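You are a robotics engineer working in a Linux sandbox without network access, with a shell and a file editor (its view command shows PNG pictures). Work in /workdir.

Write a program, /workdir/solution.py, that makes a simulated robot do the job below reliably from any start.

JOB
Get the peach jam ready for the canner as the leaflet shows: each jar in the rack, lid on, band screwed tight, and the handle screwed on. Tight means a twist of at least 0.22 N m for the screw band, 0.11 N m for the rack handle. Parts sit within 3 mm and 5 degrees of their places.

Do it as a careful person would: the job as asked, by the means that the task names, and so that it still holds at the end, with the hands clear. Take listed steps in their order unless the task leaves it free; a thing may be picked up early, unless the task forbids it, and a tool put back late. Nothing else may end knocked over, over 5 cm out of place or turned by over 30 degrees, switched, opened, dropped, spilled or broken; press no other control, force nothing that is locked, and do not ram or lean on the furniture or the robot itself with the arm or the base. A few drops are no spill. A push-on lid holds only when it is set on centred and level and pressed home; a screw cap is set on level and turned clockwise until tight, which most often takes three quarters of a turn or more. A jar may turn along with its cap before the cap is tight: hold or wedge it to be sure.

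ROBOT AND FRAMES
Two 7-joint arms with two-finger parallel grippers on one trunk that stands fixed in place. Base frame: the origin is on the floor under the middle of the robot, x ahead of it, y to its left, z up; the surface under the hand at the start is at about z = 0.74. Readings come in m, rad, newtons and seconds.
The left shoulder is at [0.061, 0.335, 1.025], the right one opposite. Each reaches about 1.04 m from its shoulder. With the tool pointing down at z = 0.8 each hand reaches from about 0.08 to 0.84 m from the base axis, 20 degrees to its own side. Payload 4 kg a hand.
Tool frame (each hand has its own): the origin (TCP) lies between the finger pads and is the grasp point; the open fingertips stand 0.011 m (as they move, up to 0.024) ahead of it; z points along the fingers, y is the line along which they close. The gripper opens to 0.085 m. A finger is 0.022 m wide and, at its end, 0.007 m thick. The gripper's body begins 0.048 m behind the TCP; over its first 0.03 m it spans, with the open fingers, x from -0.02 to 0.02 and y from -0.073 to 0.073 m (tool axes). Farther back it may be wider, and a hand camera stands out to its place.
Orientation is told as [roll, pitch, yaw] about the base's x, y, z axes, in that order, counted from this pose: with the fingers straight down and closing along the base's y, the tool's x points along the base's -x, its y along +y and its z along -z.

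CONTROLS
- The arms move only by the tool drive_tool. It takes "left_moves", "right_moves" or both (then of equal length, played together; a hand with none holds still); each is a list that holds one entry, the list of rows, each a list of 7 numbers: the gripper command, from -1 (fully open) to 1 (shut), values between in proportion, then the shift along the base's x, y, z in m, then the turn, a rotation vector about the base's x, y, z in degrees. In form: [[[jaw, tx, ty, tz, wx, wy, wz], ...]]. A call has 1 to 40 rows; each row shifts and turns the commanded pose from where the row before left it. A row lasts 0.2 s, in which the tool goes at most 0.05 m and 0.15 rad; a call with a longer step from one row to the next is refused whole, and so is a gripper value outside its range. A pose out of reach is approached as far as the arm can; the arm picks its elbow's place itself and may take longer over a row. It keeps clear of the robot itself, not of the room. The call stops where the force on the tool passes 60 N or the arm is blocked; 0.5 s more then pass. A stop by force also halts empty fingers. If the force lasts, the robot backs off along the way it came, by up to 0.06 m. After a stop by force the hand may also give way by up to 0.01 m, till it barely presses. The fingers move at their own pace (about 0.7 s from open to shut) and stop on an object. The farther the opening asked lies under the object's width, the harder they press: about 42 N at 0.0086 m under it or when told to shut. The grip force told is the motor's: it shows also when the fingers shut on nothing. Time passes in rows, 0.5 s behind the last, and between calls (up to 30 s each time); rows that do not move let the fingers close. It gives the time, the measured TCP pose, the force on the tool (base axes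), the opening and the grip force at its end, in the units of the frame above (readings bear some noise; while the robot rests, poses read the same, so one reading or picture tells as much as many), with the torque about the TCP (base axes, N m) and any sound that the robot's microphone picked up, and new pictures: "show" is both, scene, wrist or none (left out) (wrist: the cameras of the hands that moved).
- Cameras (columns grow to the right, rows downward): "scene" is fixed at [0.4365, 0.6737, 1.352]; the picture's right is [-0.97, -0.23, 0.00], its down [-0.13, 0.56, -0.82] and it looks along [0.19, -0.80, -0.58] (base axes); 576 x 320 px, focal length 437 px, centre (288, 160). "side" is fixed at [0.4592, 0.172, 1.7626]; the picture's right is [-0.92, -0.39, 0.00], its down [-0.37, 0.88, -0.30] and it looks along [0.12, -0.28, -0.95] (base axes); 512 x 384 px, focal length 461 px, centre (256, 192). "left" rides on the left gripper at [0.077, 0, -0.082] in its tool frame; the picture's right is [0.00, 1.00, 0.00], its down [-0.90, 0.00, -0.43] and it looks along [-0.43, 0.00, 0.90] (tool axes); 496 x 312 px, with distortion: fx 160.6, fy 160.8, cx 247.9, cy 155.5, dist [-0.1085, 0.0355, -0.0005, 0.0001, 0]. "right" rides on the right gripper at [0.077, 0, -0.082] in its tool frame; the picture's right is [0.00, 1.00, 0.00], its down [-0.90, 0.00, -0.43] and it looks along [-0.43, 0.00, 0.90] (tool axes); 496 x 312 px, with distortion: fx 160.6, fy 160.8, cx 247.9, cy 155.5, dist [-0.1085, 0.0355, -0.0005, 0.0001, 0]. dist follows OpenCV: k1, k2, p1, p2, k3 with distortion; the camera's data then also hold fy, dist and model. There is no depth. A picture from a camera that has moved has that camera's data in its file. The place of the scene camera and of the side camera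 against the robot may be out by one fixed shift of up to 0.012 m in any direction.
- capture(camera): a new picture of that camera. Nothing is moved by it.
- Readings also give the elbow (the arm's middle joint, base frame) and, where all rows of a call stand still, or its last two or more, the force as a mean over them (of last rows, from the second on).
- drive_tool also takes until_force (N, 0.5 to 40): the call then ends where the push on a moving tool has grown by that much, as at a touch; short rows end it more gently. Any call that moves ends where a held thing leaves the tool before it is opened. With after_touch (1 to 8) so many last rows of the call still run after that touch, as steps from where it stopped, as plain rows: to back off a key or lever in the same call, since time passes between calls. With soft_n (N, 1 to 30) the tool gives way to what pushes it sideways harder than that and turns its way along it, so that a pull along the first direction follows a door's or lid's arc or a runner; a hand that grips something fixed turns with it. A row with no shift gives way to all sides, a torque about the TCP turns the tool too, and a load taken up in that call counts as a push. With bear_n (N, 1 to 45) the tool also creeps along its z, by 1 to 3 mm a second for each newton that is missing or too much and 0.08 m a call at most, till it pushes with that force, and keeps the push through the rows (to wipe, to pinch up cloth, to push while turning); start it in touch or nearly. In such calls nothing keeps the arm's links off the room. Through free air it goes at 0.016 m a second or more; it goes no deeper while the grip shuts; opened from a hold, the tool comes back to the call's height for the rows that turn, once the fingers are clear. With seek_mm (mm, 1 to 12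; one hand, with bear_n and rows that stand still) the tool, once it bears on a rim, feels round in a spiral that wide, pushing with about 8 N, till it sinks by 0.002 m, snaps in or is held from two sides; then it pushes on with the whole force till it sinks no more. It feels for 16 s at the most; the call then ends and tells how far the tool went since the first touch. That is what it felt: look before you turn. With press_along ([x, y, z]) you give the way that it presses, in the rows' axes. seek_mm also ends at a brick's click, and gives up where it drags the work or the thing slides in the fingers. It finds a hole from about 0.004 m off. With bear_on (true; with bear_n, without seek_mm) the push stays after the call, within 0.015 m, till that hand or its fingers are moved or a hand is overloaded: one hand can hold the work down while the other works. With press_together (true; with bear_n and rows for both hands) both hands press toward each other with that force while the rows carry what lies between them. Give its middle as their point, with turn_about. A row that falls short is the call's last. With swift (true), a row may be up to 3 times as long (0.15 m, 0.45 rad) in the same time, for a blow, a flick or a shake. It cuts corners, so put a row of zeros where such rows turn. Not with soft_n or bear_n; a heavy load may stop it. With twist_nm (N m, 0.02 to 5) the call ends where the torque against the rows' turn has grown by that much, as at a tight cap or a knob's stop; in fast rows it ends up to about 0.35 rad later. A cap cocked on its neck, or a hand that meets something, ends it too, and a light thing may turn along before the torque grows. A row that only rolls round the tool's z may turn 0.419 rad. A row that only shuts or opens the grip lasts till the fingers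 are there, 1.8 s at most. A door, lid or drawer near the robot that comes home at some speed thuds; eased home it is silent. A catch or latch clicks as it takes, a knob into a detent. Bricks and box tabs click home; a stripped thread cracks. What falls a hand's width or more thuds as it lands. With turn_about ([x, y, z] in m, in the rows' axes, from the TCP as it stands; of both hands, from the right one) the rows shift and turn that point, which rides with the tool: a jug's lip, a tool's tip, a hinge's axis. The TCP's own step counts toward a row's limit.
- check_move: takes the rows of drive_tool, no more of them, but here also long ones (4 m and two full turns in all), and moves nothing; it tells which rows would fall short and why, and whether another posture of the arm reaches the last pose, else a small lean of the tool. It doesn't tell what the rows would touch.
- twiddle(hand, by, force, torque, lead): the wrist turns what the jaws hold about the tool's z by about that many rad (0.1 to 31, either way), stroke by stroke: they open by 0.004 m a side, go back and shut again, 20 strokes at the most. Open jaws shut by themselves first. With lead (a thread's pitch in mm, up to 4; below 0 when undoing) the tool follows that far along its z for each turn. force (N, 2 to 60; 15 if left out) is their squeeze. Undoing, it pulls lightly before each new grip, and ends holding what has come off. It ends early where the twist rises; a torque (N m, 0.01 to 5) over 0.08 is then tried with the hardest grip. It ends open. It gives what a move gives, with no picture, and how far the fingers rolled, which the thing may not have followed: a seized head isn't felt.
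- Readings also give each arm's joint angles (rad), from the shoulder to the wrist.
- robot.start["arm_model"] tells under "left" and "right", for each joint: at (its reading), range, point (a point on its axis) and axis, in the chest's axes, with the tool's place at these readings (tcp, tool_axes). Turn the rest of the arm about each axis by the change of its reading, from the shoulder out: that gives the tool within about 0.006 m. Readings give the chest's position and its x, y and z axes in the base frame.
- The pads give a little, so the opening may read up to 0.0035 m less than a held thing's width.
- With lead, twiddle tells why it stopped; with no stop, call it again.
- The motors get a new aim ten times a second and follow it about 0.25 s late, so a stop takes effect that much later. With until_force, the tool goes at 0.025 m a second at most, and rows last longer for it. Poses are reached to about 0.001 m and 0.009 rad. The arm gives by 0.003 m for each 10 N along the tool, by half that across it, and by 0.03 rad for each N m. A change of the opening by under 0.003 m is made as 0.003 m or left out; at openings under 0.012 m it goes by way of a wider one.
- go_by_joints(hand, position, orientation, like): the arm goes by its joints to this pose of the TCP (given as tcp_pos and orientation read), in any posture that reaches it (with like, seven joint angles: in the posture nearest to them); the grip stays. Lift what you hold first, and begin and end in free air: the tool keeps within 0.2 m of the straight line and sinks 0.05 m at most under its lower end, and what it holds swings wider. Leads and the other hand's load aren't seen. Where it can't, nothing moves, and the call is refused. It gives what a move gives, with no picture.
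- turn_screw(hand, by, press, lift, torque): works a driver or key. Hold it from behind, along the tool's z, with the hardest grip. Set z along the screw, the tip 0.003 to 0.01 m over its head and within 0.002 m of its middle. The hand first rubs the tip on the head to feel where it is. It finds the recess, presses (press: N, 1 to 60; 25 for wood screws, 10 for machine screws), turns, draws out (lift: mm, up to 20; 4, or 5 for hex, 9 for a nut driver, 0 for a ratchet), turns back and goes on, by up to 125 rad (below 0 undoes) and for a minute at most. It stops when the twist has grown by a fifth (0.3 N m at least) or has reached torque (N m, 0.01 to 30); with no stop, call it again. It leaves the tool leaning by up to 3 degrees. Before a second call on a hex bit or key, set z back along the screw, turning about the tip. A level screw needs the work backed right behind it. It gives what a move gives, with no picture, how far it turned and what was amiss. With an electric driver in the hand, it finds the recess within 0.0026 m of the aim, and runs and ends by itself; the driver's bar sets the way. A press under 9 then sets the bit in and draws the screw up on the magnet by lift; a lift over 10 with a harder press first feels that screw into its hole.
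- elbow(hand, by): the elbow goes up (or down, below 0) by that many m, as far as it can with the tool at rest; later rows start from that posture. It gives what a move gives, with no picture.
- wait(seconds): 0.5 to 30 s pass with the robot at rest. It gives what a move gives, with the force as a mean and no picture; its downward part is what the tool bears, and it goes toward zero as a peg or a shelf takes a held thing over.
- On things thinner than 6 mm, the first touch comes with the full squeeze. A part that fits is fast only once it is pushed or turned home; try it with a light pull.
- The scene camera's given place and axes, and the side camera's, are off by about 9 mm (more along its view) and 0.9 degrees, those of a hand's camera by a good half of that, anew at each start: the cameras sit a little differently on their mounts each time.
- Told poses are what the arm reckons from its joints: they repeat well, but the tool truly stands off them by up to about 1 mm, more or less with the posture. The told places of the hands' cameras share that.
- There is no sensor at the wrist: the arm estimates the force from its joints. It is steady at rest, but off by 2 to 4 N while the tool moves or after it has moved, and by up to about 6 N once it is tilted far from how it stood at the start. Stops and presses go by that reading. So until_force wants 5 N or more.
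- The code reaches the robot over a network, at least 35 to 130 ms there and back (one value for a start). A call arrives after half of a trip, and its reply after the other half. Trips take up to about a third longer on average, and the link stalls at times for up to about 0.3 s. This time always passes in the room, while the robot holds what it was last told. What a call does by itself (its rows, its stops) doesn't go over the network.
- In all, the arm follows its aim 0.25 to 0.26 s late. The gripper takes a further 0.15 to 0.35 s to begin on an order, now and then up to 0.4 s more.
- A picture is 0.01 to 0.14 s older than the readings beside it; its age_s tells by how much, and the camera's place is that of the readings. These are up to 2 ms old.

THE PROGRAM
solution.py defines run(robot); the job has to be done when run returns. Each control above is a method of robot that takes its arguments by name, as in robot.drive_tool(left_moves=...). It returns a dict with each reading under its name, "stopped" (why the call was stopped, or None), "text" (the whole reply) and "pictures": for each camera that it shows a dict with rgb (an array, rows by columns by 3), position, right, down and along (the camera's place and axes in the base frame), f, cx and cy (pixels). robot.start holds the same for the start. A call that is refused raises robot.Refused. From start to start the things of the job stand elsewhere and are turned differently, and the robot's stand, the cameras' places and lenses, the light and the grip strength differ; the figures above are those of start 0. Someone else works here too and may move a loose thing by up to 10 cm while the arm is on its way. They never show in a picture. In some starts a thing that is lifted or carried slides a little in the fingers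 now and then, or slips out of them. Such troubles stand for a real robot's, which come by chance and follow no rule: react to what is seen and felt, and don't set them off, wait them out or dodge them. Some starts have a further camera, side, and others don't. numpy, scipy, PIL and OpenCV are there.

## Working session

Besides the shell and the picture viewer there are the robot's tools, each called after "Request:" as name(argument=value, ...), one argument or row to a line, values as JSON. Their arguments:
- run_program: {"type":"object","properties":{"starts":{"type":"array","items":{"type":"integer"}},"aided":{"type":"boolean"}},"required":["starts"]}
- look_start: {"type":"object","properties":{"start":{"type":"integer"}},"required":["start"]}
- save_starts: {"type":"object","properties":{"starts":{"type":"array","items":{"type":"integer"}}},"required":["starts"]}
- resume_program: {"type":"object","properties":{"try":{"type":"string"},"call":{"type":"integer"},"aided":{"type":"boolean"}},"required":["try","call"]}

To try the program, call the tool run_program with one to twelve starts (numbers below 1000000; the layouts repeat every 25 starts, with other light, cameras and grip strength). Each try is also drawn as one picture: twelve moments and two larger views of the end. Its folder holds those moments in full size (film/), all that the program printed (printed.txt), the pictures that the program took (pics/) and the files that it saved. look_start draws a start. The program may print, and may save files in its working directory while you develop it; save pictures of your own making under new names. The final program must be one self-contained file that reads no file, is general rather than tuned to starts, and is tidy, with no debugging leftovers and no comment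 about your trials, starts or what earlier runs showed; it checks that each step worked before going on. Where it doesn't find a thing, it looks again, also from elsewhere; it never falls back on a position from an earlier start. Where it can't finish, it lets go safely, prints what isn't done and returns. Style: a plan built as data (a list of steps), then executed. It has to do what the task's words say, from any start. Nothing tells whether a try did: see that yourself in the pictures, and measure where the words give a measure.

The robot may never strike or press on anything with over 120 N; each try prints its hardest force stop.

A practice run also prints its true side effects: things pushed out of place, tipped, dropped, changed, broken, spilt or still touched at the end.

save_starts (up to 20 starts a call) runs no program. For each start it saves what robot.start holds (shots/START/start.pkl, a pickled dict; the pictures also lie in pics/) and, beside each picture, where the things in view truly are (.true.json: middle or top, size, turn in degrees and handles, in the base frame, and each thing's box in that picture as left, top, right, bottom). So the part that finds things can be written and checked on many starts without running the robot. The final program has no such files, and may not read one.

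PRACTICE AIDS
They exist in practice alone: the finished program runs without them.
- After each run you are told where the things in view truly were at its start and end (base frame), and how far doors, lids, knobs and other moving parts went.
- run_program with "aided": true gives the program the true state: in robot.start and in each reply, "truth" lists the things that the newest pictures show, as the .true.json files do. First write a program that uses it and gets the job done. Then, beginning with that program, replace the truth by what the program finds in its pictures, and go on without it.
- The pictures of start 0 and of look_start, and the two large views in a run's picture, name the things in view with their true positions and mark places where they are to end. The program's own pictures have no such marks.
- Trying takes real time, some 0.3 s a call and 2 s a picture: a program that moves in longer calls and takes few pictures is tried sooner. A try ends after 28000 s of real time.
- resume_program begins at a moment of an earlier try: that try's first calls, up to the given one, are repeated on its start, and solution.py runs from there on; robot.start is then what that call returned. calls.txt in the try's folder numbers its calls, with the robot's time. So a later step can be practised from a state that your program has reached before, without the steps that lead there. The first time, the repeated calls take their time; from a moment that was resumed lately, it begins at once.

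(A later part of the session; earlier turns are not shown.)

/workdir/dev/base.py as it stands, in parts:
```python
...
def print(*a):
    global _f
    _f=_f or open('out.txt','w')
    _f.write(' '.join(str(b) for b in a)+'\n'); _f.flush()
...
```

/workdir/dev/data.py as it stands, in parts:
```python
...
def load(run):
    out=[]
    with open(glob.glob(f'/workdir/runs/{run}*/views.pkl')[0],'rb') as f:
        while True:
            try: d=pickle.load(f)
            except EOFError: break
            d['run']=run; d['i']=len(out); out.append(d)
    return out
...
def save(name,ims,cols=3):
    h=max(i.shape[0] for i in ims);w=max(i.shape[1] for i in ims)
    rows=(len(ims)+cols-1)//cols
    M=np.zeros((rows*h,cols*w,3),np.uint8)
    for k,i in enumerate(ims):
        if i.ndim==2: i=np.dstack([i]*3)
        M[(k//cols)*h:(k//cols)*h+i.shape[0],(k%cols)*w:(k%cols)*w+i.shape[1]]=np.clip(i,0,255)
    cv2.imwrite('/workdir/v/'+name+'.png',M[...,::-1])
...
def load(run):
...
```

```bash
cd /workdir && cat src/53_lying.py src/54_handle.py
```

```text
# ---------------------------------------------------------------------------
# Taking what lies on its side, and standing a toppled jar up
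# ---------------------------------------------------------------------------

SLANT = 40.0
KNOB_THICKNESS = 0.017
KNOB_WIDTH = 0.031
STANDING_SLANTS = (50.0, 40.0, 60.0, 70.0, 80.0, 30.0)
TURNING_SLANTS = (0.0, 15.0, -15.0, 30.0, -30.0)


@dataclass
class Grasp:
    arm: Arm
    pose: Pose
    width: float

    @classmethod
    def of(cls, arm, part, way, slant=SLANT, flip=1.0, height=HANDLE.grip_height):
        """Coming across the part this way and so far from its foot, with the fingers slanted toward the foot."""
        width = KNOB_WIDTH if height >= KNOB_MIDDLE else part.kind.width
        cos, sin = np.cos(np.radians(slant)), np.sin(np.radians(slant))
        x, z = -flip * (part.axis * cos + way * sin), way * cos - part.axis * sin
        point = part.along(height) - z * (tips_ahead(width) - (0.01 if part.kind is JAR else 0.005))
        return cls(arm, arm.pose_with(point, x, z), width)

    @classmethod
    def of_faces(cls, arm, handle, way, flip):
        """Taking the nearer half of the handle's knob by its faces."""
        point = handle.along(KNOB_MIDDLE) - way * (tips_ahead(KNOB_THICKNESS) + 0.0045)
        return cls(arm, arm.pose_with(point, np.cross(flip * handle.axis, way), way), KNOB_THICKNESS)

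    def fits(self, part):
        """Whether the closing fingers meet no other piece of the part first."""
        return clearance(self.pose, self.width + 0.004, part.solids()) > 0.001


def down_across(axis):
    return unit(np.cross(axis, np.cross(axis, UP)))


def ways_across(part):
    """The directions in which the fingers may come across a part, the better ones first."""
    if part.lean < 20.0:
        return [heading(angle) for angle in sorted(range(-120, 121, 15), key=abs)]
    return [Rotation.from_rotvec(part.axis * roll, degrees=True).apply(down_across(part.axis))
            for roll in sorted(range(-40, 41, 10), key=abs)]


def laying_pose(arm, held, laid):
    """The pose in which a part, held as it is, lies as laid, with the hand over it."""
    def frame(axis, way):
        return np.column_stack([axis, way, np.cross(axis, way)])

    axes = frame(laid.axis, down_across(laid.axis)) @ frame(held.axis, -down_across(held.axis)).T
    return arm.pose_with(laid.foot - axes @ held.foot, axes[:, 0], axes[:, 2])


class Righting(Banding):

    def is_free(self, grasp, but=(), room=0.003):
        """Whether the arm gets its open fingers to this grasp, and away again."""
        pose, opening, solids = grasp.pose, grasp.width + FINGER_ROOM, self.scene.solids(but)
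        poses = (pose, pose.backed(0.025), pose.backed(0.055), pose.raised(LIFT))
        return (grasp.arm.reaches(*poses) and clearance(pose, opening, self.scene.floors()) > room / 2
                and all(clearance(pose, opening, solids) > room for pose in poses))

    def take_with(self, grasp, part):
        arm = self.use(grasp.arm)
        arm.opening = grasp.width + FINGER_ROOM
        self.travel(arm, grasp.pose.backed(0.055))
        self.reach_round(arm, part, grasp.pose.backed(0.035 if part.kind is JAR else 0.025), grasp.pose)
        self.take(arm, part, grasp.width)

    def lay_down(self, arm, laid, pose):
        """Let the load go in this pose, in which it is as laid."""
        self.travel(arm, pose.raised(0.02))
        arm.feel(pose, beyond=0.006 if laid.kind is JAR else 0.002, force=5.0, pace=0.002)
        arm.release()
        self.scene.loose.append(laid)
        arm.go(arm.pose.backed(0.055))

    def plan_move(self, jar, goals, slants, but):
        """A grasp of a toppled jar, the goal to which it can be brought, and the pose that sets it there; or None."""
        def is_clear(arm, pose):
            return (pose.to_base(hand_points(JAR.opening))[:, 2].min() > TRAY_RIM
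                    and self.is_free(Grasp(arm, pose, JAR.width), but, room=0.005))

        goals = [goal for goal in goals if room_around(goal.points(), self.scene.solids(but), 0.006) >= 0.006]
        for arm, way, slant, flip in product(self.arms_for(jar.foot), ways_across(jar), slants, (1.0, -1.0)):
            grasp = Grasp.of(arm, jar, way, slant, flip, JAR_MIDDLE)
            held = jar.in_tool(grasp.pose)
            yaws = sorted(arm.yaws, key=lambda yaw: abs(yaw - grasp.pose.yaw))
            for goal in goals if is_clear(arm, grasp.pose) else ():
                poses = [laying_pose(arm, held, goal)] if goal.lean else [held.upright_at(goal.foot, y) for y in yaws]
                pose = next((pose for pose in poses if is_clear(arm, pose)), None)
                if pose:
                    return grasp, goal, pose
        return None

    def plan_righting(self, jar):
        """A move that stands a toppled jar on the tray, or else one that lays it so that it can be; or None."""
        stands = [Part(JAR, foot) for foot in self.scene.stands]
        move = self.plan_move(jar, stands, STANDING_SLANTS, [jar])
        for direction, stand in product((180.0, 135.0, 225.0, 90.0, 270.0), stands):
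            laid = Part(JAR, stand.along(JAR.width / 2) - JAR_MIDDLE * heading(direction), heading(direction))
            if move is None and self.plan_move(laid, stands, STANDING_SLANTS[:2], [jar]):
                move = self.plan_move(jar, [laid], TURNING_SLANTS, [jar])
        return move

    def see_toppled(self, jar):
        """A toppled jar, measured from close by and from several sides."""
        scene, middle = self.scene, jar.along(JAR_MIDDLE)
        arm = self.use(self.arms_for(middle)[0])
        arm.opening = MAX_OPENING
        views = [self.look_from(arm, looking_at(middle, yaw * arm.sign, tilt, 0.19))
                 for yaw, tilt in ((270.0, 0.0), (210.0, -5.0), (180.0, STRAIGHT_DOWN), (150.0, -5.0), (90.0, 0.0))]
        scene.loose.remove(jar)
        seen = fit_toppled(scene.without_jars(views), middle)
        if seen is None:
            raise Trouble("the toppled jar is not where it was")
        scene.loose.append(seen)
        return seen

    def stand_up(self, jar):
        """Stand a toppled jar on the tray, if there is room to do so."""
        for _ in range(3):
            jar = self.see_toppled(jar)
            move = self.plan_righting(jar)
            if move is None:
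                return
            grasp, laid, pose = move
            self.take_with(grasp, jar)
            self.lay_down(grasp.arm, laid, pose)
            if laid not in self.scene.toppled():
                return
            jar = laid

    def place_jar(self, slot):
        scene = self.scene
        scene.stands = scene.stands or [jar.foot for jar in scene.parts(JAR)]
        for jar in scene.toppled():
            self.stand_up(jar)
        self.fill(slot, JAR)


# ---------------------------------------------------------------------------
# Screwing the handle on
# ---------------------------------------------------------------------------

LYING_RISE = 3.3
HANDLE_TWIST = 0.2    # N m
LEAST_ROLL = 14.0     # rad
TIPPINGS = (0.0, 5.0, -5.0, 0.0, 10.0, -10.0)
SOCKET_DEPTHS = (0.0062, 0.0105)    # between these it has taken the stud; a socket beside the stud sinks farther
KNOB_GRIP = HANDLE.seat + HANDLE.height + 0.006


class Job(Righting):

    def mounting_pose(self, arm, held):
        """The best pose that stands the held handle on the rack's stud; or None."""
        poses = [held.upright_at(at_height(self.scene.rack.centre, HANDLE.seat), yaw) for yaw in arm.yaws]
        poses = [pose for pose in poses if arm.reaches(pose.backed(0.06), pose.raised(0.09))]
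        return self.best_pose(arm, poses, HANDLE.opening, self.scene.solids(), arm.sign * 30.0)

    def grasp_to_mount(self, handle, but=()):
        """A grasp with which the handle can be stood on the stud; or None."""
        for arm, way in product(self.arms_for(handle.foot), ways_across(handle)):
            grasp = Grasp.of(arm, handle, way)
            if self.is_free(grasp, [handle, *but]) and self.mounting_pose(arm, handle.in_tool(grasp.pose)):
                return grasp
        return None

    def grasp_to_move(self, handle):
        """A grasp with which the handle can be laid down elsewhere, by the knob's faces only if need be; or None."""
        handy, others = self.places_to_lay([handle])
        comings = list(product(ways_across(handle), self.arms_for(handle.foot), (1.0, -1.0)))
        slants = sorted(range(-40, 41, 10), key=abs)
        firm = [Grasp.of(arm, handle, way, slant, flip, height)
                for heights in ((0.062, 0.048, 0.076, 0.034), (KNOB_MIDDLE + 0.001,))
                for (way, arm, flip), slant, height in product(comings, slants, heights)]
        weak = [Grasp.of_faces(arm, handle, way, flip) for way, arm, flip in comings if handle.lean > 20.0]
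        wishes = ((0.005, handy[:3]), (0.005, handy), (0.005, others), (0.002, handy + others))
        for grasps, (room, places) in product((firm, weak), wishes):
            for grasp in grasps:
                if (self.is_free(grasp, [handle], room) and grasp.fits(handle)
                        and self.first_to_lay(grasp.arm, handle.in_tool(grasp.pose), grasp.width, places, [handle])):
                    return grasp
        return None

    def places_to_lay(self, but=()):
        """Where the handle would lie free on the board: the places where it is then easy to take, and the others."""
        scene, handy, others = self.scene, [], []
        spots = [scene.board.cell(*cell) for cell in ((-0.5, -1.0), (0.0, -0.8), (0.9, 0.2))] if scene.board else []
        for direction, spot in product((180.0, 200.0, 160.0, 225.0, 135.0, 260.0, 100.0, 0.0, 315.0, 45.0), spots):
            axis = unit(heading(direction) + UP * np.tan(np.radians(LYING_RISE)))
            laid = Part(HANDLE, at_height(spot - axis * HANDLE.grip_height, BOARD_FLOOR + 0.01), axis)
            if room_around(laid.points(), scene.solids(but), 0.006) >= 0.006:
                grasp = self.grasp_to_mount(laid, but)
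                (handy if grasp and grasp.arm is self.arms_for(spot)[0] else others).append(laid)
        return handy, others

    def first_to_lay(self, arm, held, width, places, but=()):
        """The first of the places in which this arm can lay the held handle; or None."""
        free = (laid for laid in places if self.is_free(Grasp(arm, laying_pose(arm, held, laid), width), but))
        return next(free, None)

    def see_handle(self):
        """The loose handle, measured from close by."""
        if not self.scene.parts(HANDLE):
            raise Trouble("the handle is not to be seen")
        handle = self.scene.parts(HANDLE)[0]
        middle = handle.top if handle.lean < 20.0 else handle.along(HANDLE.grip_height)
        for view in self.views_over(self.arms_for(handle.foot)[0], middle, 0.18):
            seen = locate_handle(view, handle, self.scene)
            if seen:
                handle.foot, handle.axis = seen.foot, seen.axis
                return handle
        raise Trouble("the handle is not where it was")

    def lay_handle_down(self, arm):
        laid = self.first_to_lay(arm, arm.load, arm.load_width, chain(*self.places_to_lay()))
        if laid is None:
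            raise Trouble("there is no room to lay the handle down")
        self.lay_down(arm, laid, laying_pose(arm, arm.load, laid))

    def ready_handle(self):
        """See that the handle lies well away from the rack and the right way round. Tells it and how to take it."""
        for _ in range(4):
            handle = self.see_handle()
            in_the_way = min(apart(end, self.scene.rack.centre) for end in (handle.foot, handle.top)) < 0.19
            final = self.grasp_to_mount(handle)
            first = self.grasp_to_move(handle) if in_the_way or final is None else None
            if first is None and final is None:
                raise Trouble("no hand gets at the handle")
            if first is None:
                return handle, final
            self.take_with(first, handle)
            self.lay_handle_down(first.arm)
        raise Trouble("the handle does not lie as it should")

    def mount_handle(self):
        """Stand the handle on the rack's stud, allowing for its having tipped in the fingers."""
        scene = self.scene
        self.look_over_rack(self.arms_at_hand()[0])
        handle, grasp = self.ready_handle()
        arm = grasp.arm
        self.take_with(grasp, handle)
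        for tipping in TIPPINGS:
            held = nudged(arm.load, HANDLE.grip_height, 0.0, [0.0, tipping, 0.0])
            pose = self.mounting_pose(arm, held)
            if pose is None:
                continue
            pose = pose.raised(STUD_TOP - HANDLE.seat)
            self.travel(arm, pose.raised(0.08))
            if self.feel_for_stud(arm, pose):
                arm.release()
                scene.mounted.append(Part(HANDLE, at_height(scene.rack.centre, HANDLE.seat)))
                arm.go(arm.pose.backed(0.06))
                return self.rest(arm)
            arm.follow(between(arm.pose, arm.pose.raised(0.02), shift=0.005))
        raise Trouble("the handle does not go onto the stud")

    @staticmethod
    def feel_for_stud(arm, pose):
        """Rest the socket's rim on the stud, then feel for the hole. Tells whether it has sunk as far as it should."""
        aside = pose.shifted(0.0065 * pose.axes[:, 1])
        arm.go_exactly(aside.raised(0.015))
        arm.feel(aside, beyond=0.008, force=5.0, pace=0.002)
        arm.press()
        on_rim = arm.pose.point[2]
        arm.go(aside.raised_to(on_rim).raised(0.005))
        arm.go_exactly(pose.raised_to(on_rim).raised(0.004))
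        arm.feel(pose.raised(on_rim - pose.point[2]), beyond=0.007, force=5.0, pace=0.002)
        arm.press()
        if on_rim - arm.pose.point[2] < SOCKET_DEPTHS[0]:
            arm.press(seek_mm=5.0)
        arm.check_load()
        return SOCKET_DEPTHS[0] < on_rim - arm.pose.point[2] < SOCKET_DEPTHS[1]

    def look_over_rack(self, arm):
        """Measure the rack from above. Tells the picture in which it was seen."""
        for view in self.views_over(arm, self.scene.rack.centre, 0.27):
            rack = track_rack(view, self.scene.rack)
            if rack:
                self.scene.move_rack(rack)
                return view
        raise Trouble("the rack is not where it was")

    def screw_handle(self):
        scene = self.scene
        if not scene.mounted:
            self.mount_handle()
        arm = self.arms_for(scene.rack.centre)[0]
        if measure(self.look_over_rack(arm), scene.mounted[0], within=0.012) is None:
            scene.mounted.clear()
            raise Trouble("the handle does not stand on the stud")
        arm.opening = 0.052
        pose = Pose(at_height(scene.rack.centre, KNOB_GRIP), arm.sign * MIDDLE_YAW)
        self.travel(arm, pose.raised(0.035))
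        self.reach_round(arm, scene.mounted[0], pose.raised(0.025), pose)
        tight = self.turn_knob(arm)
        arm.go(arm.pose.raised(0.04))
        if not tight:
            raise Trouble("the handle does not get tight")

    def turn_knob(self, arm):
        """Tells whether the twist has risen at the end of the thread, or twice running."""
        rolled, stops = 0.0, 0
        for _ in range(6):
            reply = arm.call("twiddle", arm.pose.yaw, hand=arm.side, by=2.0 if stops else 8.0, force=15.0,
                             torque=HANDLE_TWIST, lead=1.0)
            rolled += float(reply["fingers rolled"])
            stops = stops + 1 if "torque asked" in (reply["stopped"] or "") else 0
            if stops >= (1 if rolled > LEAST_ROLL else 2):
                return True
        return False

    def put_back(self, arm):
        """Set a held part down where it came from, or the handle where it is easy to take."""
        if arm.load.kind is HANDLE:
            return self.lay_handle_down(arm)
        self.travel(arm, arm.taken_at.raised(0.02))
        arm.feel(arm.taken_at, beyond=0.004, force=5.0, pace=0.002)
        self.scene.loose.append(arm.load.in_base(arm.pose))
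        arm.load = None

    def let_go(self):
        """Set down what is held, open the fingers and draw the hands back, the upper one first."""
        for arm in sorted((self.left, self.right), key=lambda arm: -arm.pose.point[2]):
            if arm.load and arm.holds(arm.load_width):
                arm.go(arm.pose.raised(0.02))
                self.put_back(arm)
            arm.load = None
            arm.grip(min(max(arm.opening, arm.width + 0.01), MAX_OPENING))
            if arm.pose.point[2] < 0.9:
                arm.follow(between(arm.pose, arm.within_reach(arm.pose.backed(0.06)), shift=0.015))

    def recover(self):
        self.let_go()
        for arm in self.arms_at_hand():
            self.rest(arm)
        if self.scene.rack:
            self.find_rack()
        if self.slot_in_work is not None:
            self.review(self.slot_in_work)
        if self.surveyed:
            self.survey()

    def finish(self):
        self.let_go()
        for arm in self.arms_at_hand():
            self.rest(arm)
```

Request:
run_program(
  starts=[210,211,212,213,214,215,216,217,218,219],
)

```text
start 210: the program ran to its end; ended at 1175 s after 640 calls; force stops 0; side effects: none; picture: runs/045_start210/film.png
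truly, at the start (base frame, m): small canning rack middle [0.704, 0.167, 0.757], turned -87.0 degrees; little peach jam jar middle [0.7, 0.445, 0.775], turned -90.0 degrees; flat canning lid middle [0.6, -0.023, 0.763], turned -92.0 degrees; little peach jam jar middle [0.7, 0.355, 0.775], turned -90.0 degrees; flat canning lid middle [0.597, -0.101, 0.763], turned -92.0 degrees; little peach jam jar middle [0.61, 0.445, 0.775], turned -90.0 degrees; flat canning lid middle [0.678, -0.025, 0.763], turned -92.0 degrees; little peach jam jar middle [0.61, 0.355, 0.775], turned -90.0 degrees; flat canning lid middle [0.675, -0.103, 0.763], turned -92.0 degrees; screw band middle [0.503, -0.211, 0.747], turned -156.0 degrees; screw band middle [0.746, -0.177, 0.755], turned -177.0 degrees; screw band middle [0.756, -0.028, 0.755], turned -92.0 degrees; screw band middle [0.753, -0.106, 0.755], turned -92.0 degrees; rack handle middle [0.814, -0.187, 0.757], turned -136.0 degrees; lid drying board middle [0.675, -0.103, 0.753], turned -92.0 degrees; blue enamel jar tray middle [0.655, 0.4, 0.745], turned -90.0 degrees
truly, at the end (base frame, m): small canning rack middle [0.673, 0.168, 0.757], turned -93.0 degrees; little peach jam jar middle [0.633, 0.212, 0.78], turned 158.0 degrees; flat canning lid middle [0.713, 0.124, 0.811], turned 142.0 degrees; little peach jam jar middle [0.629, 0.128, 0.78], turned 145.0 degrees; flat canning lid middle [0.717, 0.208, 0.811], turned 158.0 degrees; little peach jam jar middle [0.717, 0.208, 0.78], turned 148.0 degrees; flat canning lid middle [0.63, 0.129, 0.811], turned 144.0 degrees; little peach jam jar middle [0.713, 0.124, 0.78], turned 125.0 degrees; flat canning lid middle [0.633, 0.213, 0.811], turned 146.0 degrees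; screw band middle [0.717, 0.208, 0.807], turned -110.0 degrees; screw band middle [0.713, 0.124, 0.807], turned -127.0 degrees; screw band middle [0.629, 0.128, 0.807], turned -42.0 degrees; screw band middle [0.633, 0.212, 0.807], turned 11.0 degrees; rack handle middle [0.673, 0.168, 0.818], turned 133.0 degrees; blue enamel jar tray middle [0.655, 0.4, 0.745], turned -90.0 degrees
The jars are ready for the canner.

start 211: the program ran to its end; ended at 1124 s after 612 calls; force stops 0; side effects: none; picture: runs/045_start211/film.png
truly, at the start (base frame, m): small canning rack middle [0.716, 0.145, 0.757], turned -94.0 degrees; little peach jam jar middle [0.683, 0.449, 0.775], turned -85.0 degrees; flat canning lid middle [0.587, -0.022, 0.763], turned -90.0 degrees; little peach jam jar middle [0.691, 0.358, 0.775], turned -85.0 degrees; flat canning lid middle [0.587, -0.1, 0.763], turned -90.0 degrees; little peach jam jar middle [0.593, 0.441, 0.775], turned -85.0 degrees; flat canning lid middle [0.665, -0.022, 0.763], turned -90.0 degrees; little peach jam jar middle [0.601, 0.35, 0.775], turned -85.0 degrees; flat canning lid middle [0.665, -0.1, 0.763], turned -90.0 degrees; screw band middle [0.498, -0.169, 0.747], turned 68.0 degrees; screw band middle [0.665, -0.178, 0.755], turned -90.0 degrees; screw band middle [0.743, -0.022, 0.755], turned -90.0 degrees; screw band middle [0.743, -0.1, 0.755], turned -90.0 degrees; rack handle middle [0.742, -0.199, 0.757], turned -126.0 degrees; blue enamel jar tray middle [0.642, 0.4, 0.745], turned -85.0 degrees; lid drying board middle [0.665, -0.1, 0.753], turned -90.0 degrees
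truly, at the end (base frame, m): small canning rack middle [0.682, 0.141, 0.757], turned -100.0 degrees; little peach jam jar middle [0.649, 0.189, 0.78], turned 129.0 degrees; flat canning lid middle [0.73, 0.175, 0.811], turned 145.0 degrees; little peach jam jar middle [0.633, 0.106, 0.78], turned 139.0 degrees; flat canning lid middle [0.716, 0.091, 0.811], turned 145.0 degrees; little peach jam jar middle [0.731, 0.175, 0.78], turned 151.0 degrees; flat canning lid middle [0.633, 0.106, 0.811], turned 154.0 degrees; little peach jam jar middle [0.716, 0.091, 0.78], turned 91.0 degrees; flat canning lid middle [0.648, 0.189, 0.811], turned 144.0 degrees; screw band middle [0.731, 0.175, 0.807], turned 121.0 degrees; screw band middle [0.716, 0.091, 0.807], turned -39.0 degrees; screw band middle [0.633, 0.106, 0.807], turned -40.0 degrees; screw band middle [0.649, 0.189, 0.807], turned -39.0 degrees; rack handle middle [0.682, 0.141, 0.818], turned 167.0 degrees; blue enamel jar tray middle [0.642, 0.4, 0.745], turned -85.0 degrees; water bottle middle [0.65, 0.86, 0.906], turned 90.0 degrees
The jars are ready for the canner.

start 212: the program ran to its end; ended at 1188 s after 645 calls; force stops 0; side effects: none; picture: runs/045_start212/film.png
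truly, at the start (base frame, m): small canning rack middle [0.646, -0.017, 0.757], turned -87.0 degrees; little peach jam jar middle [0.65, 0.245, 0.775], turned -90.0 degrees; flat canning lid middle [0.537, -0.222, 0.763], turned -90.0 degrees; little peach jam jar middle [0.65, 0.155, 0.775], turned -90.0 degrees; flat canning lid middle [0.537, -0.3, 0.763], turned -90.0 degrees; little peach jam jar middle [0.56, 0.245, 0.775], turned -90.0 degrees; flat canning lid middle [0.615, -0.222, 0.763], turned -90.0 degrees; little peach jam jar middle [0.56, 0.155, 0.775], turned -90.0 degrees; flat canning lid middle [0.615, -0.3, 0.763], turned -90.0 degrees; screw band middle [0.526, -0.484, 0.747], turned 79.0 degrees; screw band middle [0.782, -0.342, 0.747], turned 24.0 degrees; screw band middle [0.693, -0.222, 0.755], turned -90.0 degrees; screw band middle [0.693, -0.3, 0.755], turned -90.0 degrees; rack handle middle [0.602, -0.406, 0.761], turned -104.0 degrees; blue enamel jar tray middle [0.605, 0.2, 0.745], turned -90.0 degrees; lid drying board middle [0.615, -0.3, 0.753], turned -90.0 degrees
truly, at the end (base frame, m): small canning rack middle [0.584, -0.048, 0.757], turned -119.0 degrees; little peach jam jar middle [0.528, -0.065, 0.78], turned 151.0 degrees; flat canning lid middle [0.641, -0.032, 0.811], turned 120.0 degrees; little peach jam jar middle [0.568, 0.009, 0.78], turned 125.0 degrees; flat canning lid middle [0.601, -0.105, 0.811], turned 119.0 degrees; little peach jam jar middle [0.641, -0.032, 0.78], turned 121.0 degrees; flat canning lid middle [0.568, 0.009, 0.811], turned 124.0 degrees; little peach jam jar middle [0.601, -0.105, 0.78], turned -167.0 degrees; flat canning lid middle [0.527, -0.065, 0.811], turned 120.0 degrees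; screw band middle [0.641, -0.032, 0.807], turned 104.0 degrees; screw band middle [0.528, -0.065, 0.807], turned 50.0 degrees; screw band middle [0.568, 0.009, 0.807], turned -60.0 degrees; screw band middle [0.601, -0.105, 0.807], turned -44.0 degrees; rack handle middle [0.584, -0.048, 0.818], turned 144.0 degrees; lid drying board middle [0.615, -0.3, 0.753], turned -90.0 degrees; blue enamel jar tray middle [0.605, 0.2, 0.745], turned -90.0 degrees
Trouble in 'check the left hand's camera': the views of the rack do not agree.
The jars are ready for the canner.

start 213: the program ran to its end; ended at 1141 s after 634 calls; force stops 0; side effects: none; picture: runs/045_start213/film.png
truly, at the start (base frame, m): small canning rack middle [0.695, 0.015, 0.757], turned -90.0 degrees; little peach jam jar middle [0.691, 0.295, 0.775], turned -85.0 degrees; flat canning lid middle [0.587, -0.172, 0.763], turned -90.0 degrees; little peach jam jar middle [0.699, 0.205, 0.775], turned -85.0 degrees; flat canning lid middle [0.587, -0.25, 0.763], turned -90.0 degrees; little peach jam jar middle [0.601, 0.288, 0.775], turned -85.0 degrees; flat canning lid middle [0.665, -0.172, 0.763], turned -90.0 degrees; little peach jam jar middle [0.608, 0.197, 0.775], turned -85.0 degrees; flat canning lid middle [0.665, -0.25, 0.763], turned -90.0 degrees; screw band middle [0.596, -0.421, 0.747], turned 176.0 degrees; screw band middle [0.72, -0.323, 0.755], turned -173.0 degrees; screw band middle [0.74, -0.172, 0.755], turned -91.0 degrees; screw band middle [0.743, -0.25, 0.755], turned -90.0 degrees; rack handle middle [0.809, -0.13, 0.757], turned 145.0 degrees; blue enamel jar tray middle [0.65, 0.246, 0.745], turned -85.0 degrees; lid drying board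 middle [0.665, -0.25, 0.753], turned -90.0 degrees
truly, at the end (base frame, m): small canning rack middle [0.663, 0.015, 0.757], turned -91.0 degrees; little peach jam jar middle [0.622, 0.057, 0.78], turned -174.0 degrees; flat canning lid middle [0.705, -0.027, 0.811], turned 152.0 degrees; little peach jam jar middle [0.622, -0.026, 0.78], turned 154.0 degrees; flat canning lid middle [0.706, 0.056, 0.811], turned 152.0 degrees; little peach jam jar middle [0.706, 0.056, 0.78], turned 108.0 degrees; flat canning lid middle [0.622, 0.057, 0.811], turned 144.0 degrees; little peach jam jar middle [0.705, -0.027, 0.78], turned 168.0 degrees; flat canning lid middle [0.622, -0.027, 0.811], turned 148.0 degrees; screw band middle [0.706, 0.056, 0.807], turned -127.0 degrees; screw band middle [0.705, -0.027, 0.807], turned -113.0 degrees; screw band middle [0.622, 0.057, 0.807], turned -3.0 degrees; screw band middle [0.622, -0.026, 0.807], turned -15.0 degrees; rack handle middle [0.663, 0.015, 0.818], turned 106.0 degrees; blue enamel jar tray middle [0.65, 0.246, 0.745], turned -85.0 degrees; lid drying board middle [0.665, -0.25, 0.753], turned -90.0 degrees
The jars are ready for the canner.

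start 214: the program ran to its end; ended at 1111 s after 619 calls; force stops 0; side effects: none; picture: runs/045_start214/film.png
truly, at the start (base frame, m): small canning rack middle [0.697, 0.127, 0.757], turned -86.0 degrees; little peach jam jar middle [0.7, 0.395, 0.775], turned -90.0 degrees; flat canning lid middle [0.587, -0.072, 0.763], turned -90.0 degrees; little peach jam jar middle [0.7, 0.305, 0.775], turned -90.0 degrees; flat canning lid middle [0.587, -0.15, 0.763], turned -90.0 degrees; little peach jam jar middle [0.61, 0.395, 0.775], turned -90.0 degrees; flat canning lid middle [0.665, -0.072, 0.763], turned -90.0 degrees; little peach jam jar middle [0.61, 0.305, 0.775], turned -90.0 degrees; flat canning lid middle [0.665, -0.15, 0.763], turned -90.0 degrees; screw band middle [0.505, -0.243, 0.747], turned 86.0 degrees; screw band middle [0.665, -0.228, 0.755], turned -90.0 degrees; screw band middle [0.743, -0.072, 0.755], turned -90.0 degrees; screw band middle [0.747, -0.16, 0.755], turned -157.0 degrees; rack handle middle [0.82, -0.249, 0.753], turned -9.0 degrees; blue enamel jar tray middle [0.655, 0.35, 0.745], turned -90.0 degrees; lid drying board middle [0.665, -0.15, 0.753], turned -90.0 degrees
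truly, at the end (base frame, m): small canning rack middle [0.663, 0.125, 0.757], turned -85.0 degrees; little peach jam jar middle [0.624, 0.079, 0.78], turned 140.0 degrees; flat canning lid middle [0.709, 0.086, 0.811], turned 150.0 degrees; little peach jam jar middle [0.618, 0.163, 0.78], turned 129.0 degrees; flat canning lid middle [0.702, 0.171, 0.811], turned 149.0 degrees; little peach jam jar middle [0.702, 0.171, 0.78], turned 149.0 degrees; flat canning lid middle [0.624, 0.079, 0.811], turned 149.0 degrees; little peach jam jar middle [0.709, 0.086, 0.78], turned 91.0 degrees; flat canning lid middle [0.618, 0.163, 0.811], turned 147.0 degrees; screw band middle [0.702, 0.171, 0.807], turned 141.0 degrees; screw band middle [0.709, 0.086, 0.807], turned -34.0 degrees; screw band middle [0.618, 0.163, 0.807], turned -35.0 degrees; screw band middle [0.624, 0.079, 0.807], turned -172.0 degrees; rack handle middle [0.663, 0.125, 0.818], turned 172.0 degrees; blue enamel jar tray middle [0.655, 0.35, 0.745], turned -90.0 degrees; lid drying board middle [0.665, -0.15, 0.753], turned -90.0 degrees
The jars are ready for the canner.

start 215: the program ran to its end; ended at 1132 s after 627 calls; force stops 0; side effects: none; picture: runs/045_start215/film.png
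truly, at the start (base frame, m): small canning rack middle [0.703, -0.049, 0.757], turned -88.0 degrees; little peach jam jar middle [0.685, 0.248, 0.775], turned -90.0 degrees; flat canning lid middle [0.587, -0.222, 0.763], turned -90.0 degrees; little peach jam jar middle [0.685, 0.157, 0.775], turned -90.0 degrees; flat canning lid middle [0.587, -0.3, 0.763], turned -90.0 degrees; little peach jam jar middle [0.595, 0.248, 0.775], turned -90.0 degrees; flat canning lid middle [0.665, -0.222, 0.763], turned -90.0 degrees; little peach jam jar middle [0.594, 0.158, 0.775], turned -90.0 degrees; flat canning lid middle [0.665, -0.3, 0.763], turned -90.0 degrees; screw band middle [0.554, -0.493, 0.747], turned -46.0 degrees; screw band middle [0.665, -0.378, 0.755], turned -90.0 degrees; screw band middle [0.743, -0.222, 0.755], turned -90.0 degrees; screw band middle [0.756, -0.315, 0.755], turned -172.0 degrees; rack handle middle [0.827, -0.409, 0.753], turned -15.0 degrees; lid drying board middle [0.665, -0.3, 0.753], turned -90.0 degrees; blue enamel jar tray middle [0.64, 0.203, 0.745], turned -90.0 degrees
truly, at the end (base frame, m): small canning rack middle [0.631, 0.004, 0.757], turned -97.0 degrees; little peach jam jar middle [0.585, -0.032, 0.78], turned 141.0 degrees; flat canning lid middle [0.679, 0.041, 0.811], turned 140.0 degrees; little peach jam jar middle [0.595, 0.051, 0.78], turned 141.0 degrees; flat canning lid middle [0.669, -0.042, 0.811], turned 92.0 degrees; little peach jam jar middle [0.669, -0.043, 0.78], turned 142.0 degrees; flat canning lid middle [0.595, 0.052, 0.811], turned 142.0 degrees; little peach jam jar middle [0.679, 0.041, 0.78], turned 142.0 degrees; flat canning lid middle [0.586, -0.033, 0.811], turned 141.0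 degrees; screw band middle [0.679, 0.041, 0.807], turned 27.0 degrees; screw band middle [0.669, -0.043, 0.807], turned -14.0 degrees; screw band middle [0.595, 0.051, 0.807], turned -43.0 degrees; screw band middle [0.585, -0.032, 0.807], turned -126.0 degrees; rack handle middle [0.631, 0.004, 0.818], turned 164.0 degrees; water bottle middle [0.65, 0.66, 0.906], turned 90.0 degrees; pill dish middle [0.37, 0.68, 0.81], turned 0.0 degrees
Trouble in 'check the left hand's camera': the views of the rack do not agree.
The jars are ready for the canner.

start 216: the program ran to its end; ended at 1071 s after 595 calls; force stops 0; side effects: none; picture: runs/045_start216/film.png
truly, at the start (base frame, m): small canning rack middle [0.664, 0.126, 0.757], turned -96.0 degrees; little peach jam jar middle [0.65, 0.395, 0.775], turned -90.0 degrees; flat canning lid middle [0.537, -0.072, 0.763], turned -90.0 degrees; little peach jam jar middle [0.65, 0.305, 0.775], turned -90.0 degrees; flat canning lid middle [0.537, -0.15, 0.763], turned -90.0 degrees; little peach jam jar middle [0.56, 0.395, 0.775], turned -90.0 degrees; flat canning lid middle [0.615, -0.072, 0.763], turned -90.0 degrees; little peach jam jar middle [0.56, 0.305, 0.775], turned -90.0 degrees; flat canning lid middle [0.615, -0.15, 0.763], turned -90.0 degrees; screw band middle [0.56, -0.333, 0.747], turned -81.0 degrees; screw band middle [0.781, -0.231, 0.747], turned -160.0 degrees; screw band middle [0.693, -0.072, 0.755], turned -90.0 degrees; screw band middle [0.693, -0.15, 0.755], turned -90.0 degrees; rack handle middle [0.693, -0.228, 0.805], turned -90.0 degrees; lid drying board middle [0.615, -0.15, 0.753], turned -90.0 degrees; blue enamel jar tray middle [0.605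, 0.35, 0.745], turned -90.0 degrees
truly, at the end (base frame, m): small canning rack middle [0.635, 0.126, 0.757], turned -104.0 degrees; little peach jam jar middle [0.604, 0.176, 0.78], turned 142.0 degrees; flat canning lid middle [0.685, 0.155, 0.811], turned 143.0 degrees; little peach jam jar middle [0.584, 0.095, 0.78], turned 142.0 degrees; flat canning lid middle [0.666, 0.074, 0.811], turned 142.0 degrees; little peach jam jar middle [0.666, 0.074, 0.78], turned 142.0 degrees; flat canning lid middle [0.585, 0.095, 0.811], turned 141.0 degrees; little peach jam jar middle [0.686, 0.156, 0.78], turned 143.0 degrees; flat canning lid middle [0.604, 0.175, 0.811], turned 140.0 degrees; screw band middle [0.686, 0.156, 0.807], turned -35.0 degrees; screw band middle [0.584, 0.095, 0.807], turned -115.0 degrees; screw band middle [0.604, 0.176, 0.807], turned -44.0 degrees; screw band middle [0.666, 0.074, 0.807], turned -24.0 degrees; rack handle middle [0.635, 0.126, 0.818], turned -112.0 degrees; blue enamel jar tray middle [0.605, 0.35, 0.745], turned -90.0 degrees; lid drying board middle [0.615, -0.15, 0.753], turned -90.0 degrees
The jars are ready for the canner.

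start 217: the program ran to its end; ended at 1218 s after 613 calls; force stops 0; side effects: cr jar2 broken; spilled 78 ml or g; something was spilt; picture: runs/045_start217/film.png
truly, at the start (base frame, m): small canning rack middle [0.706, -0.042, 0.757], turned -78.0 degrees; little peach jam jar middle [0.7, 0.243, 0.775], turned -90.0 degrees; flat canning lid middle [0.616, -0.237, 0.763], turned -89.0 degrees; little peach jam jar middle [0.7, 0.152, 0.775], turned -90.0 degrees; flat canning lid middle [0.617, -0.315, 0.763], turned -89.0 degrees; little peach jam jar middle [0.609, 0.243, 0.775], turned -90.0 degrees; flat canning lid middle [0.694, -0.236, 0.763], turned -89.0 degrees; little peach jam jar middle [0.609, 0.152, 0.775], turned -90.0 degrees; flat canning lid middle [0.695, -0.314, 0.763], turned -89.0 degrees; screw band middle [0.618, -0.393, 0.755], turned -89.0 degrees; screw band middle [0.696, -0.392, 0.755], turned -89.0 degrees; screw band middle [0.772, -0.235, 0.755], turned -89.0 degrees; screw band middle [0.773, -0.313, 0.755], turned -89.0 degrees; rack handle middle [0.759, -0.409, 0.758], turned -86.0 degrees; lid drying board middle [0.695, -0.314, 0.753], turned -89.0 degrees; blue enamel jar tray middle [0.655, 0.198, 0.745], turned -90.0 degrees
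truly, at the end (base frame, m): small canning rack middle [0.67, -0.046, 0.757], turned -74.0 degrees; little peach jam jar middle [0.722, -0.075, 0.78], turned 180.0 degrees; flat canning lid middle [0.616, -0.237, 0.763], turned -89.0 degrees; little peach jam jar middle [0.619, -0.017, 0.78], turned -90.0 degrees; flat canning lid middle [0.617, -0.315, 0.763], turned -89.0 degrees; little peach jam jar middle [31.353, 11.319, -60.003], turned 2.0 degrees; flat canning lid middle [0.694, -0.236, 0.763], turned -89.0 degrees; little peach jam jar middle [0.7, 0.005, 0.78], turned -127.0 degrees; flat canning lid middle [0.695, -0.314, 0.763], turned -89.0 degrees; screw band middle [0.618, -0.393, 0.755], turned -89.0 degrees; screw band middle [0.696, -0.392, 0.755], turned -89.0 degrees; screw band middle [0.772, -0.235, 0.755], turned -89.0 degrees; screw band middle [0.773, -0.313, 0.755], turned -89.0 degrees; rack handle middle [0.759, -0.409, 0.758], turned -86.0 degrees; lid middle [0.65, 0.66, 1.01], turned 90.0 degrees; water bottle middle [0.65, 0.66, 0.906], turned 90.0 degrees
Trouble in 'set the far left jar in the rack': the jar has slipped from the left hand.
Trouble in 'set the far left jar in the rack': the toppled jar is not where it was.
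Trouble in 'set the near right jar in the rack': no upright jar is to be seen.
Trouble in 'set the near right jar in the rack': no upright jar is to be seen.
Trouble in 'set the near right jar in the rack': the toppled jar is not where it was.
Trouble in 'set the near right jar in the rack': no upright jar is to be seen.
Trouble in 'set the near right jar in the rack': the toppled jar is not where it was.
Trouble in 'set the near right jar in the rack': no upright jar is to be seen.
Trouble in 'set the near right jar in the rack': no upright jar is to be seen.
Trouble in 'set the near right jar in the rack': no upright jar is to be seen.
Not done: set the near right jar in the rack; set the far left lid on its jar; set the far right lid on its jar; set the near left lid on its jar; set the near right lid on its jar; set the far left band on its jar; screw the far left band down; set the far right band on its jar; screw the far right band down; set the near left band on its jar; screw the near left band down; set the near right band on its jar; screw the near right band down; lay the handle ready; tighten the far right band; tighten the near right band; tighten the near left band; tighten the far left band; screw the handle on.

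start 218: the program ran to its end; ended at 1150 s after 624 calls; force stops 0; side effects: none; picture: runs/045_start218/film.png
truly, at the start (base frame, m): small canning rack middle [0.707, 0.141, 0.757], turned -77.0 degrees; little peach jam jar middle [0.696, 0.441, 0.775], turned -89.0 degrees; flat canning lid middle [0.607, -0.039, 0.763], turned -91.0 degrees; little peach jam jar middle [0.697, 0.351, 0.775], turned -89.0 degrees; flat canning lid middle [0.606, -0.117, 0.763], turned -91.0 degrees; little peach jam jar middle [0.605, 0.44, 0.775], turned -89.0 degrees; flat canning lid middle [0.685, -0.039, 0.763], turned -91.0 degrees; little peach jam jar middle [0.606, 0.349, 0.775], turned -89.0 degrees; flat canning lid middle [0.684, -0.117, 0.763], turned -91.0 degrees; screw band middle [0.505, -0.154, 0.747], turned -78.0 degrees; screw band middle [0.683, -0.195, 0.755], turned -91.0 degrees; screw band middle [0.763, -0.04, 0.755], turned -91.0 degrees; screw band middle [0.762, -0.118, 0.755], turned -91.0 degrees; rack handle middle [0.761, -0.196, 0.805], turned -91.0 degrees; blue enamel jar tray middle [0.651, 0.395, 0.745], turned -89.0 degrees; lid drying board middle [0.684, -0.117, 0.753], turned -91.0 degrees
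truly, at the end (base frame, m): small canning rack middle [0.676, 0.137, 0.757], turned -83.0 degrees; little peach jam jar middle [0.63, 0.174, 0.78], turned 138.0 degrees; flat canning lid middle [0.723, 0.1, 0.811], turned 145.0 degrees; little peach jam jar middle [0.64, 0.09, 0.78], turned 145.0 degrees; flat canning lid middle [0.713, 0.185, 0.811], turned 155.0 degrees; little peach jam jar middle [0.713, 0.185, 0.78], turned 148.0 degrees; flat canning lid middle [0.64, 0.09, 0.811], turned 143.0 degrees; little peach jam jar middle [0.723, 0.1, 0.78], turned 79.0 degrees; flat canning lid middle [0.629, 0.174, 0.811], turned 146.0 degrees; screw band middle [0.713, 0.185, 0.807], turned -28.0 degrees; screw band middle [0.723, 0.1, 0.807], turned 10.0 degrees; screw band middle [0.64, 0.09, 0.807], turned -42.0 degrees; screw band middle [0.63, 0.174, 0.807], turned 10.0 degrees; rack handle middle [0.676, 0.137, 0.818], turned -101.0 degrees; blue enamel jar tray middle [0.651, 0.395, 0.745], turned -89.0 degrees
The jars are ready for the canner.

start 219: the program ran to its end; ended at 1138 s after 620 calls; force stops 0; side effects: none; picture: runs/045_start219/film.png
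truly, at the start (base frame, m): small canning rack middle [0.717, 0.032, 0.757], turned -91.0 degrees; little peach jam jar middle [0.7, 0.295, 0.775], turned -90.0 degrees; flat canning lid middle [0.614, -0.164, 0.763], turned -92.0 degrees; little peach jam jar middle [0.7, 0.205, 0.775], turned -90.0 degrees; flat canning lid middle [0.611, -0.241, 0.763], turned -92.0 degrees; little peach jam jar middle [0.61, 0.295, 0.775], turned -90.0 degrees; flat canning lid middle [0.692, -0.167, 0.763], turned -92.0 degrees; little peach jam jar middle [0.61, 0.205, 0.775], turned -90.0 degrees; flat canning lid middle [0.689, -0.245, 0.763], turned -92.0 degrees; screw band middle [0.604, -0.332, 0.755], turned -74.0 degrees; screw band middle [0.686, -0.323, 0.755], turned -92.0 degrees; screw band middle [0.77, -0.17, 0.755], turned -92.0 degrees; screw band middle [0.767, -0.248, 0.755], turned -92.0 degrees; rack handle middle [0.764, -0.326, 0.805], turned -92.0 degrees; blue enamel jar tray middle [0.655, 0.25, 0.745], turned -90.0 degrees; lid drying board middle [0.689, -0.245, 0.753], turned -92.0 degrees
truly, at the end (base frame, m): small canning rack middle [0.685, 0.033, 0.757], turned -95.0 degrees; little peach jam jar middle [0.647, 0.079, 0.78], turned 148.0 degrees; flat canning lid middle [0.722, -0.014, 0.811], turned 146.0 degrees; little peach jam jar middle [0.64, -0.005, 0.78], turned 143.0 degrees; flat canning lid middle [0.73, 0.07, 0.811], turned 145.0 degrees; little peach jam jar middle [0.731, 0.07, 0.78], turned 147.0 degrees; flat canning lid middle [0.64, -0.005, 0.811], turned 141.0 degrees; little peach jam jar middle [0.723, -0.013, 0.78], turned 129.0 degrees; flat canning lid middle [0.647, 0.079, 0.811], turned 145.0 degrees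; screw band middle [0.731, 0.07, 0.807], turned 109.0 degrees; screw band middle [0.723, -0.013, 0.807], turned -39.0 degrees; screw band middle [0.64, -0.005, 0.807], turned -44.0 degrees; screw band middle [0.647, 0.079, 0.807], turned -29.0 degrees; rack handle middle [0.685, 0.033, 0.818], turned -111.0 degrees; water bottle middle [0.65, 0.71, 0.906], turned 90.0 degrees; pill dish middle [0.37, 0.73, 0.81], turned 0.0 degrees
The jars are ready for the canner.
```

View /workdir/runs/045_start217/film.png

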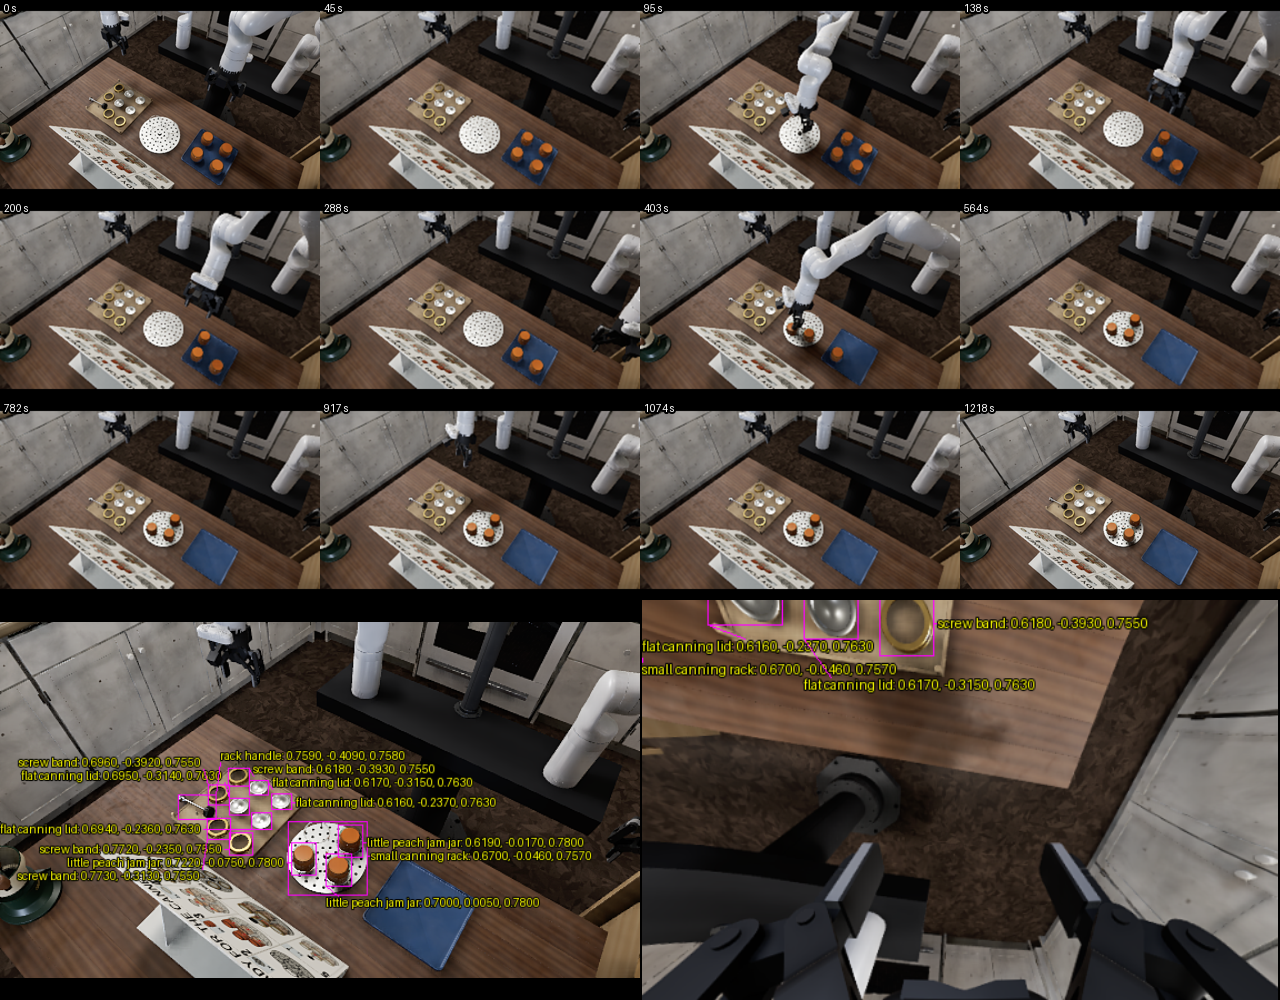

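```bash
cd /workdir; ls runs/045_start217 runs/045_start217/film; ls runs/045_start217/pics | grep png | head -60 | tr '\n' ' '; sed -n 55,100p runs/045_start217/calls.txt | cut -c1-220
```

```text
runs/045_start217:
calls.txt
film
film.png
pics
printed.txt
solution.py

runs/045_start217/film:
00_0s.png
01_45s.png
02_95s.png
03_138s.png
04_200s.png
05_288s.png
06_403s.png
07_564s.png
08_782s.png
09_917s.png
10_1074s.png
11_1218s.png
000_left.png 000_right.png 000_scene.png 000_side.png 010_left.png 013_left.png 015_left.png 018_left.png 020_left.png 023_left.png 027_right.png 030_right.png 032_right.png 035_right.png 037_right.png 040_right.png 042_right.png 046_left.png 048_left.png 052_right.png 055_right.png 068_right.png 072_left.png 079_left.png 090_left.png 092_left.png 094_left.png 097_left.png 099_left.png 102_right.png 105_right.png 107_right.png 110_right.png 113_left.png 116_left.png 119_right.png 122_right.png 125_left.png 128_left.png 131_right.png 134_right.png 137_left.png 140_left.png 142_left.png 144_left.png 146_left.png 148_left.png 155_left.png 157_left.png 160_left.png 162_left.png 164_left.png 167_right.png 169_right.png 172_right.png 174_right.png 178_left.png 180_left.png 183_right.png 186_right.png 55 111.8 s drive_tool
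56 115.0 s drive_tool
57 115.1 s capture
58 117.2 s drive_tool
59 117.9 s drive_tool
60 118.7 s drive_tool
61 119.5 s drive_tool
62 122.4 s drive_tool
63 122.5 s capture
64 124.3 s drive_tool
65 125.2 s drive_tool
66 127.5 s drive_tool
67 128.2 s drive_tool
68 129.4 s drive_tool
69 130.9 s drive_tool
70 134.4 s drive_tool
71 138.4 s drive_tool
72 138.4 s capture
73 140.8 s drive_tool
74 140.9 s capture
75 143.7 s drive_tool
76 143.7 s capture
77 146.7 s drive_tool
78 146.7 s capture
79 148.5 s drive_tool
80 148.5 s capture
81 151.1 s drive_tool
82 153.5 s drive_tool
83 153.5 s capture
84 155.3 s drive_tool
85 155.4 s capture
86 158.7 s drive_tool
87 158.8 s capture
88 167.8 s drive_tool
89 167.9 s capture
90 171.1 s drive_tool
91 172.9 s drive_tool
92 172.9 s capture
93 177.4 s drive_tool
94 177.4 s capture
95 181.6 s drive_tool
96 184.8 s drive_tool
97 184.8 s capture
98 189.2 s drive_tool
99 189.2 s capture
100 193.2 s drive_tool
```

```bash
cd /workdir && cat mont.py | head -30; cd runs/045_start217; sed -n 56,76p calls.txt | tr '\n' ';'; python3 - <<'EOF'
import json,glob
import numpy as np
for f in sorted(glob.glob('pics/0[5-9]*.json')):
    j=json.load(open(f)); print(f, np.round(j['position'],3), [k for k in j if k not in ('position','right','down','along','f','cx','cy','fy','dist','model')], j.get('time_s'))
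EOF
python3 - <<'EOF'
from PIL import Image
names=['068_right','072_left','079_left','090_left','092_left','094_left']
ims=[Image.open(f'/workdir/runs/045_start217/pics/{n}.png').convert('RGB') for n in names]
W,H=ims[0].size
m=Image.new('RGB',(W*3,H*2))
for i,im in enumerate(ims): m.paste(im,((i%3)*W,(i//3)*H))
m.save('/workdir/v/a.png')
EOF
```

```text
import sys
from PIL import Image
def mont(files,out,cols=2,scale=1.0):
    ims=[Image.open(f).convert('RGB') for f in files]
    w=max(i.width for i in ims);h=max(i.height for i in ims)
    w=int(w*scale);h=int(h*scale)
    rows=(len(ims)+cols-1)//cols
    M=Image.new('RGB',(w*cols,h*rows))
    for k,i in enumerate(ims):
        M.paste(i.resize((int(i.width*scale),int(i.height*scale)),Image.LANCZOS),((k%cols)*w,(k//cols)*h))
    M.save(out)
if __name__=='__main__':
    mont(sys.argv[4:],sys.argv[1],int(sys.argv[2]),float(sys.argv[3]))
56 115.0 s drive_tool;57 115.1 s capture;58 117.2 s drive_tool;59 117.9 s drive_tool;60 118.7 s drive_tool;61 119.5 s drive_tool;62 122.4 s drive_tool;63 122.5 s capture;64 124.3 s drive_tool;65 125.2 s drive_tool;66 127.5 s drive_tool;67 128.2 s drive_tool;68 129.4 s drive_tool;69 130.9 s drive_tool;70 134.4 s drive_tool;71 138.4 s drive_tool;72 138.4 s capture;73 140.8 s drive_tool;74 140.9 s capture;75 143.7 s drive_tool;76 143.7 s capture;pics/052_right.json [ 0.675 -0.314  1.06 ] ['age_s'] None
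pics/055_right.json [ 0.758 -0.072  0.946] ['age_s'] None
pics/068_right.json [ 0.723 -0.071  0.945] ['age_s'] None
pics/072_left.json [0.668 0.231 0.95 ] ['age_s'] None
pics/079_left.json [0.668 0.233 0.886] ['age_s'] None
pics/090_left.json [0.644 0.079 1.06 ] ['age_s'] None
pics/092_left.json [0.678 0.003 0.979] ['age_s'] None
pics/094_left.json [0.685 0.021 0.979] ['age_s'] None
pics/097_left.json [0.586 0.28  1.054] ['age_s'] None
pics/099_left.json [0.7   0.241 1.059] ['age_s'] None
```

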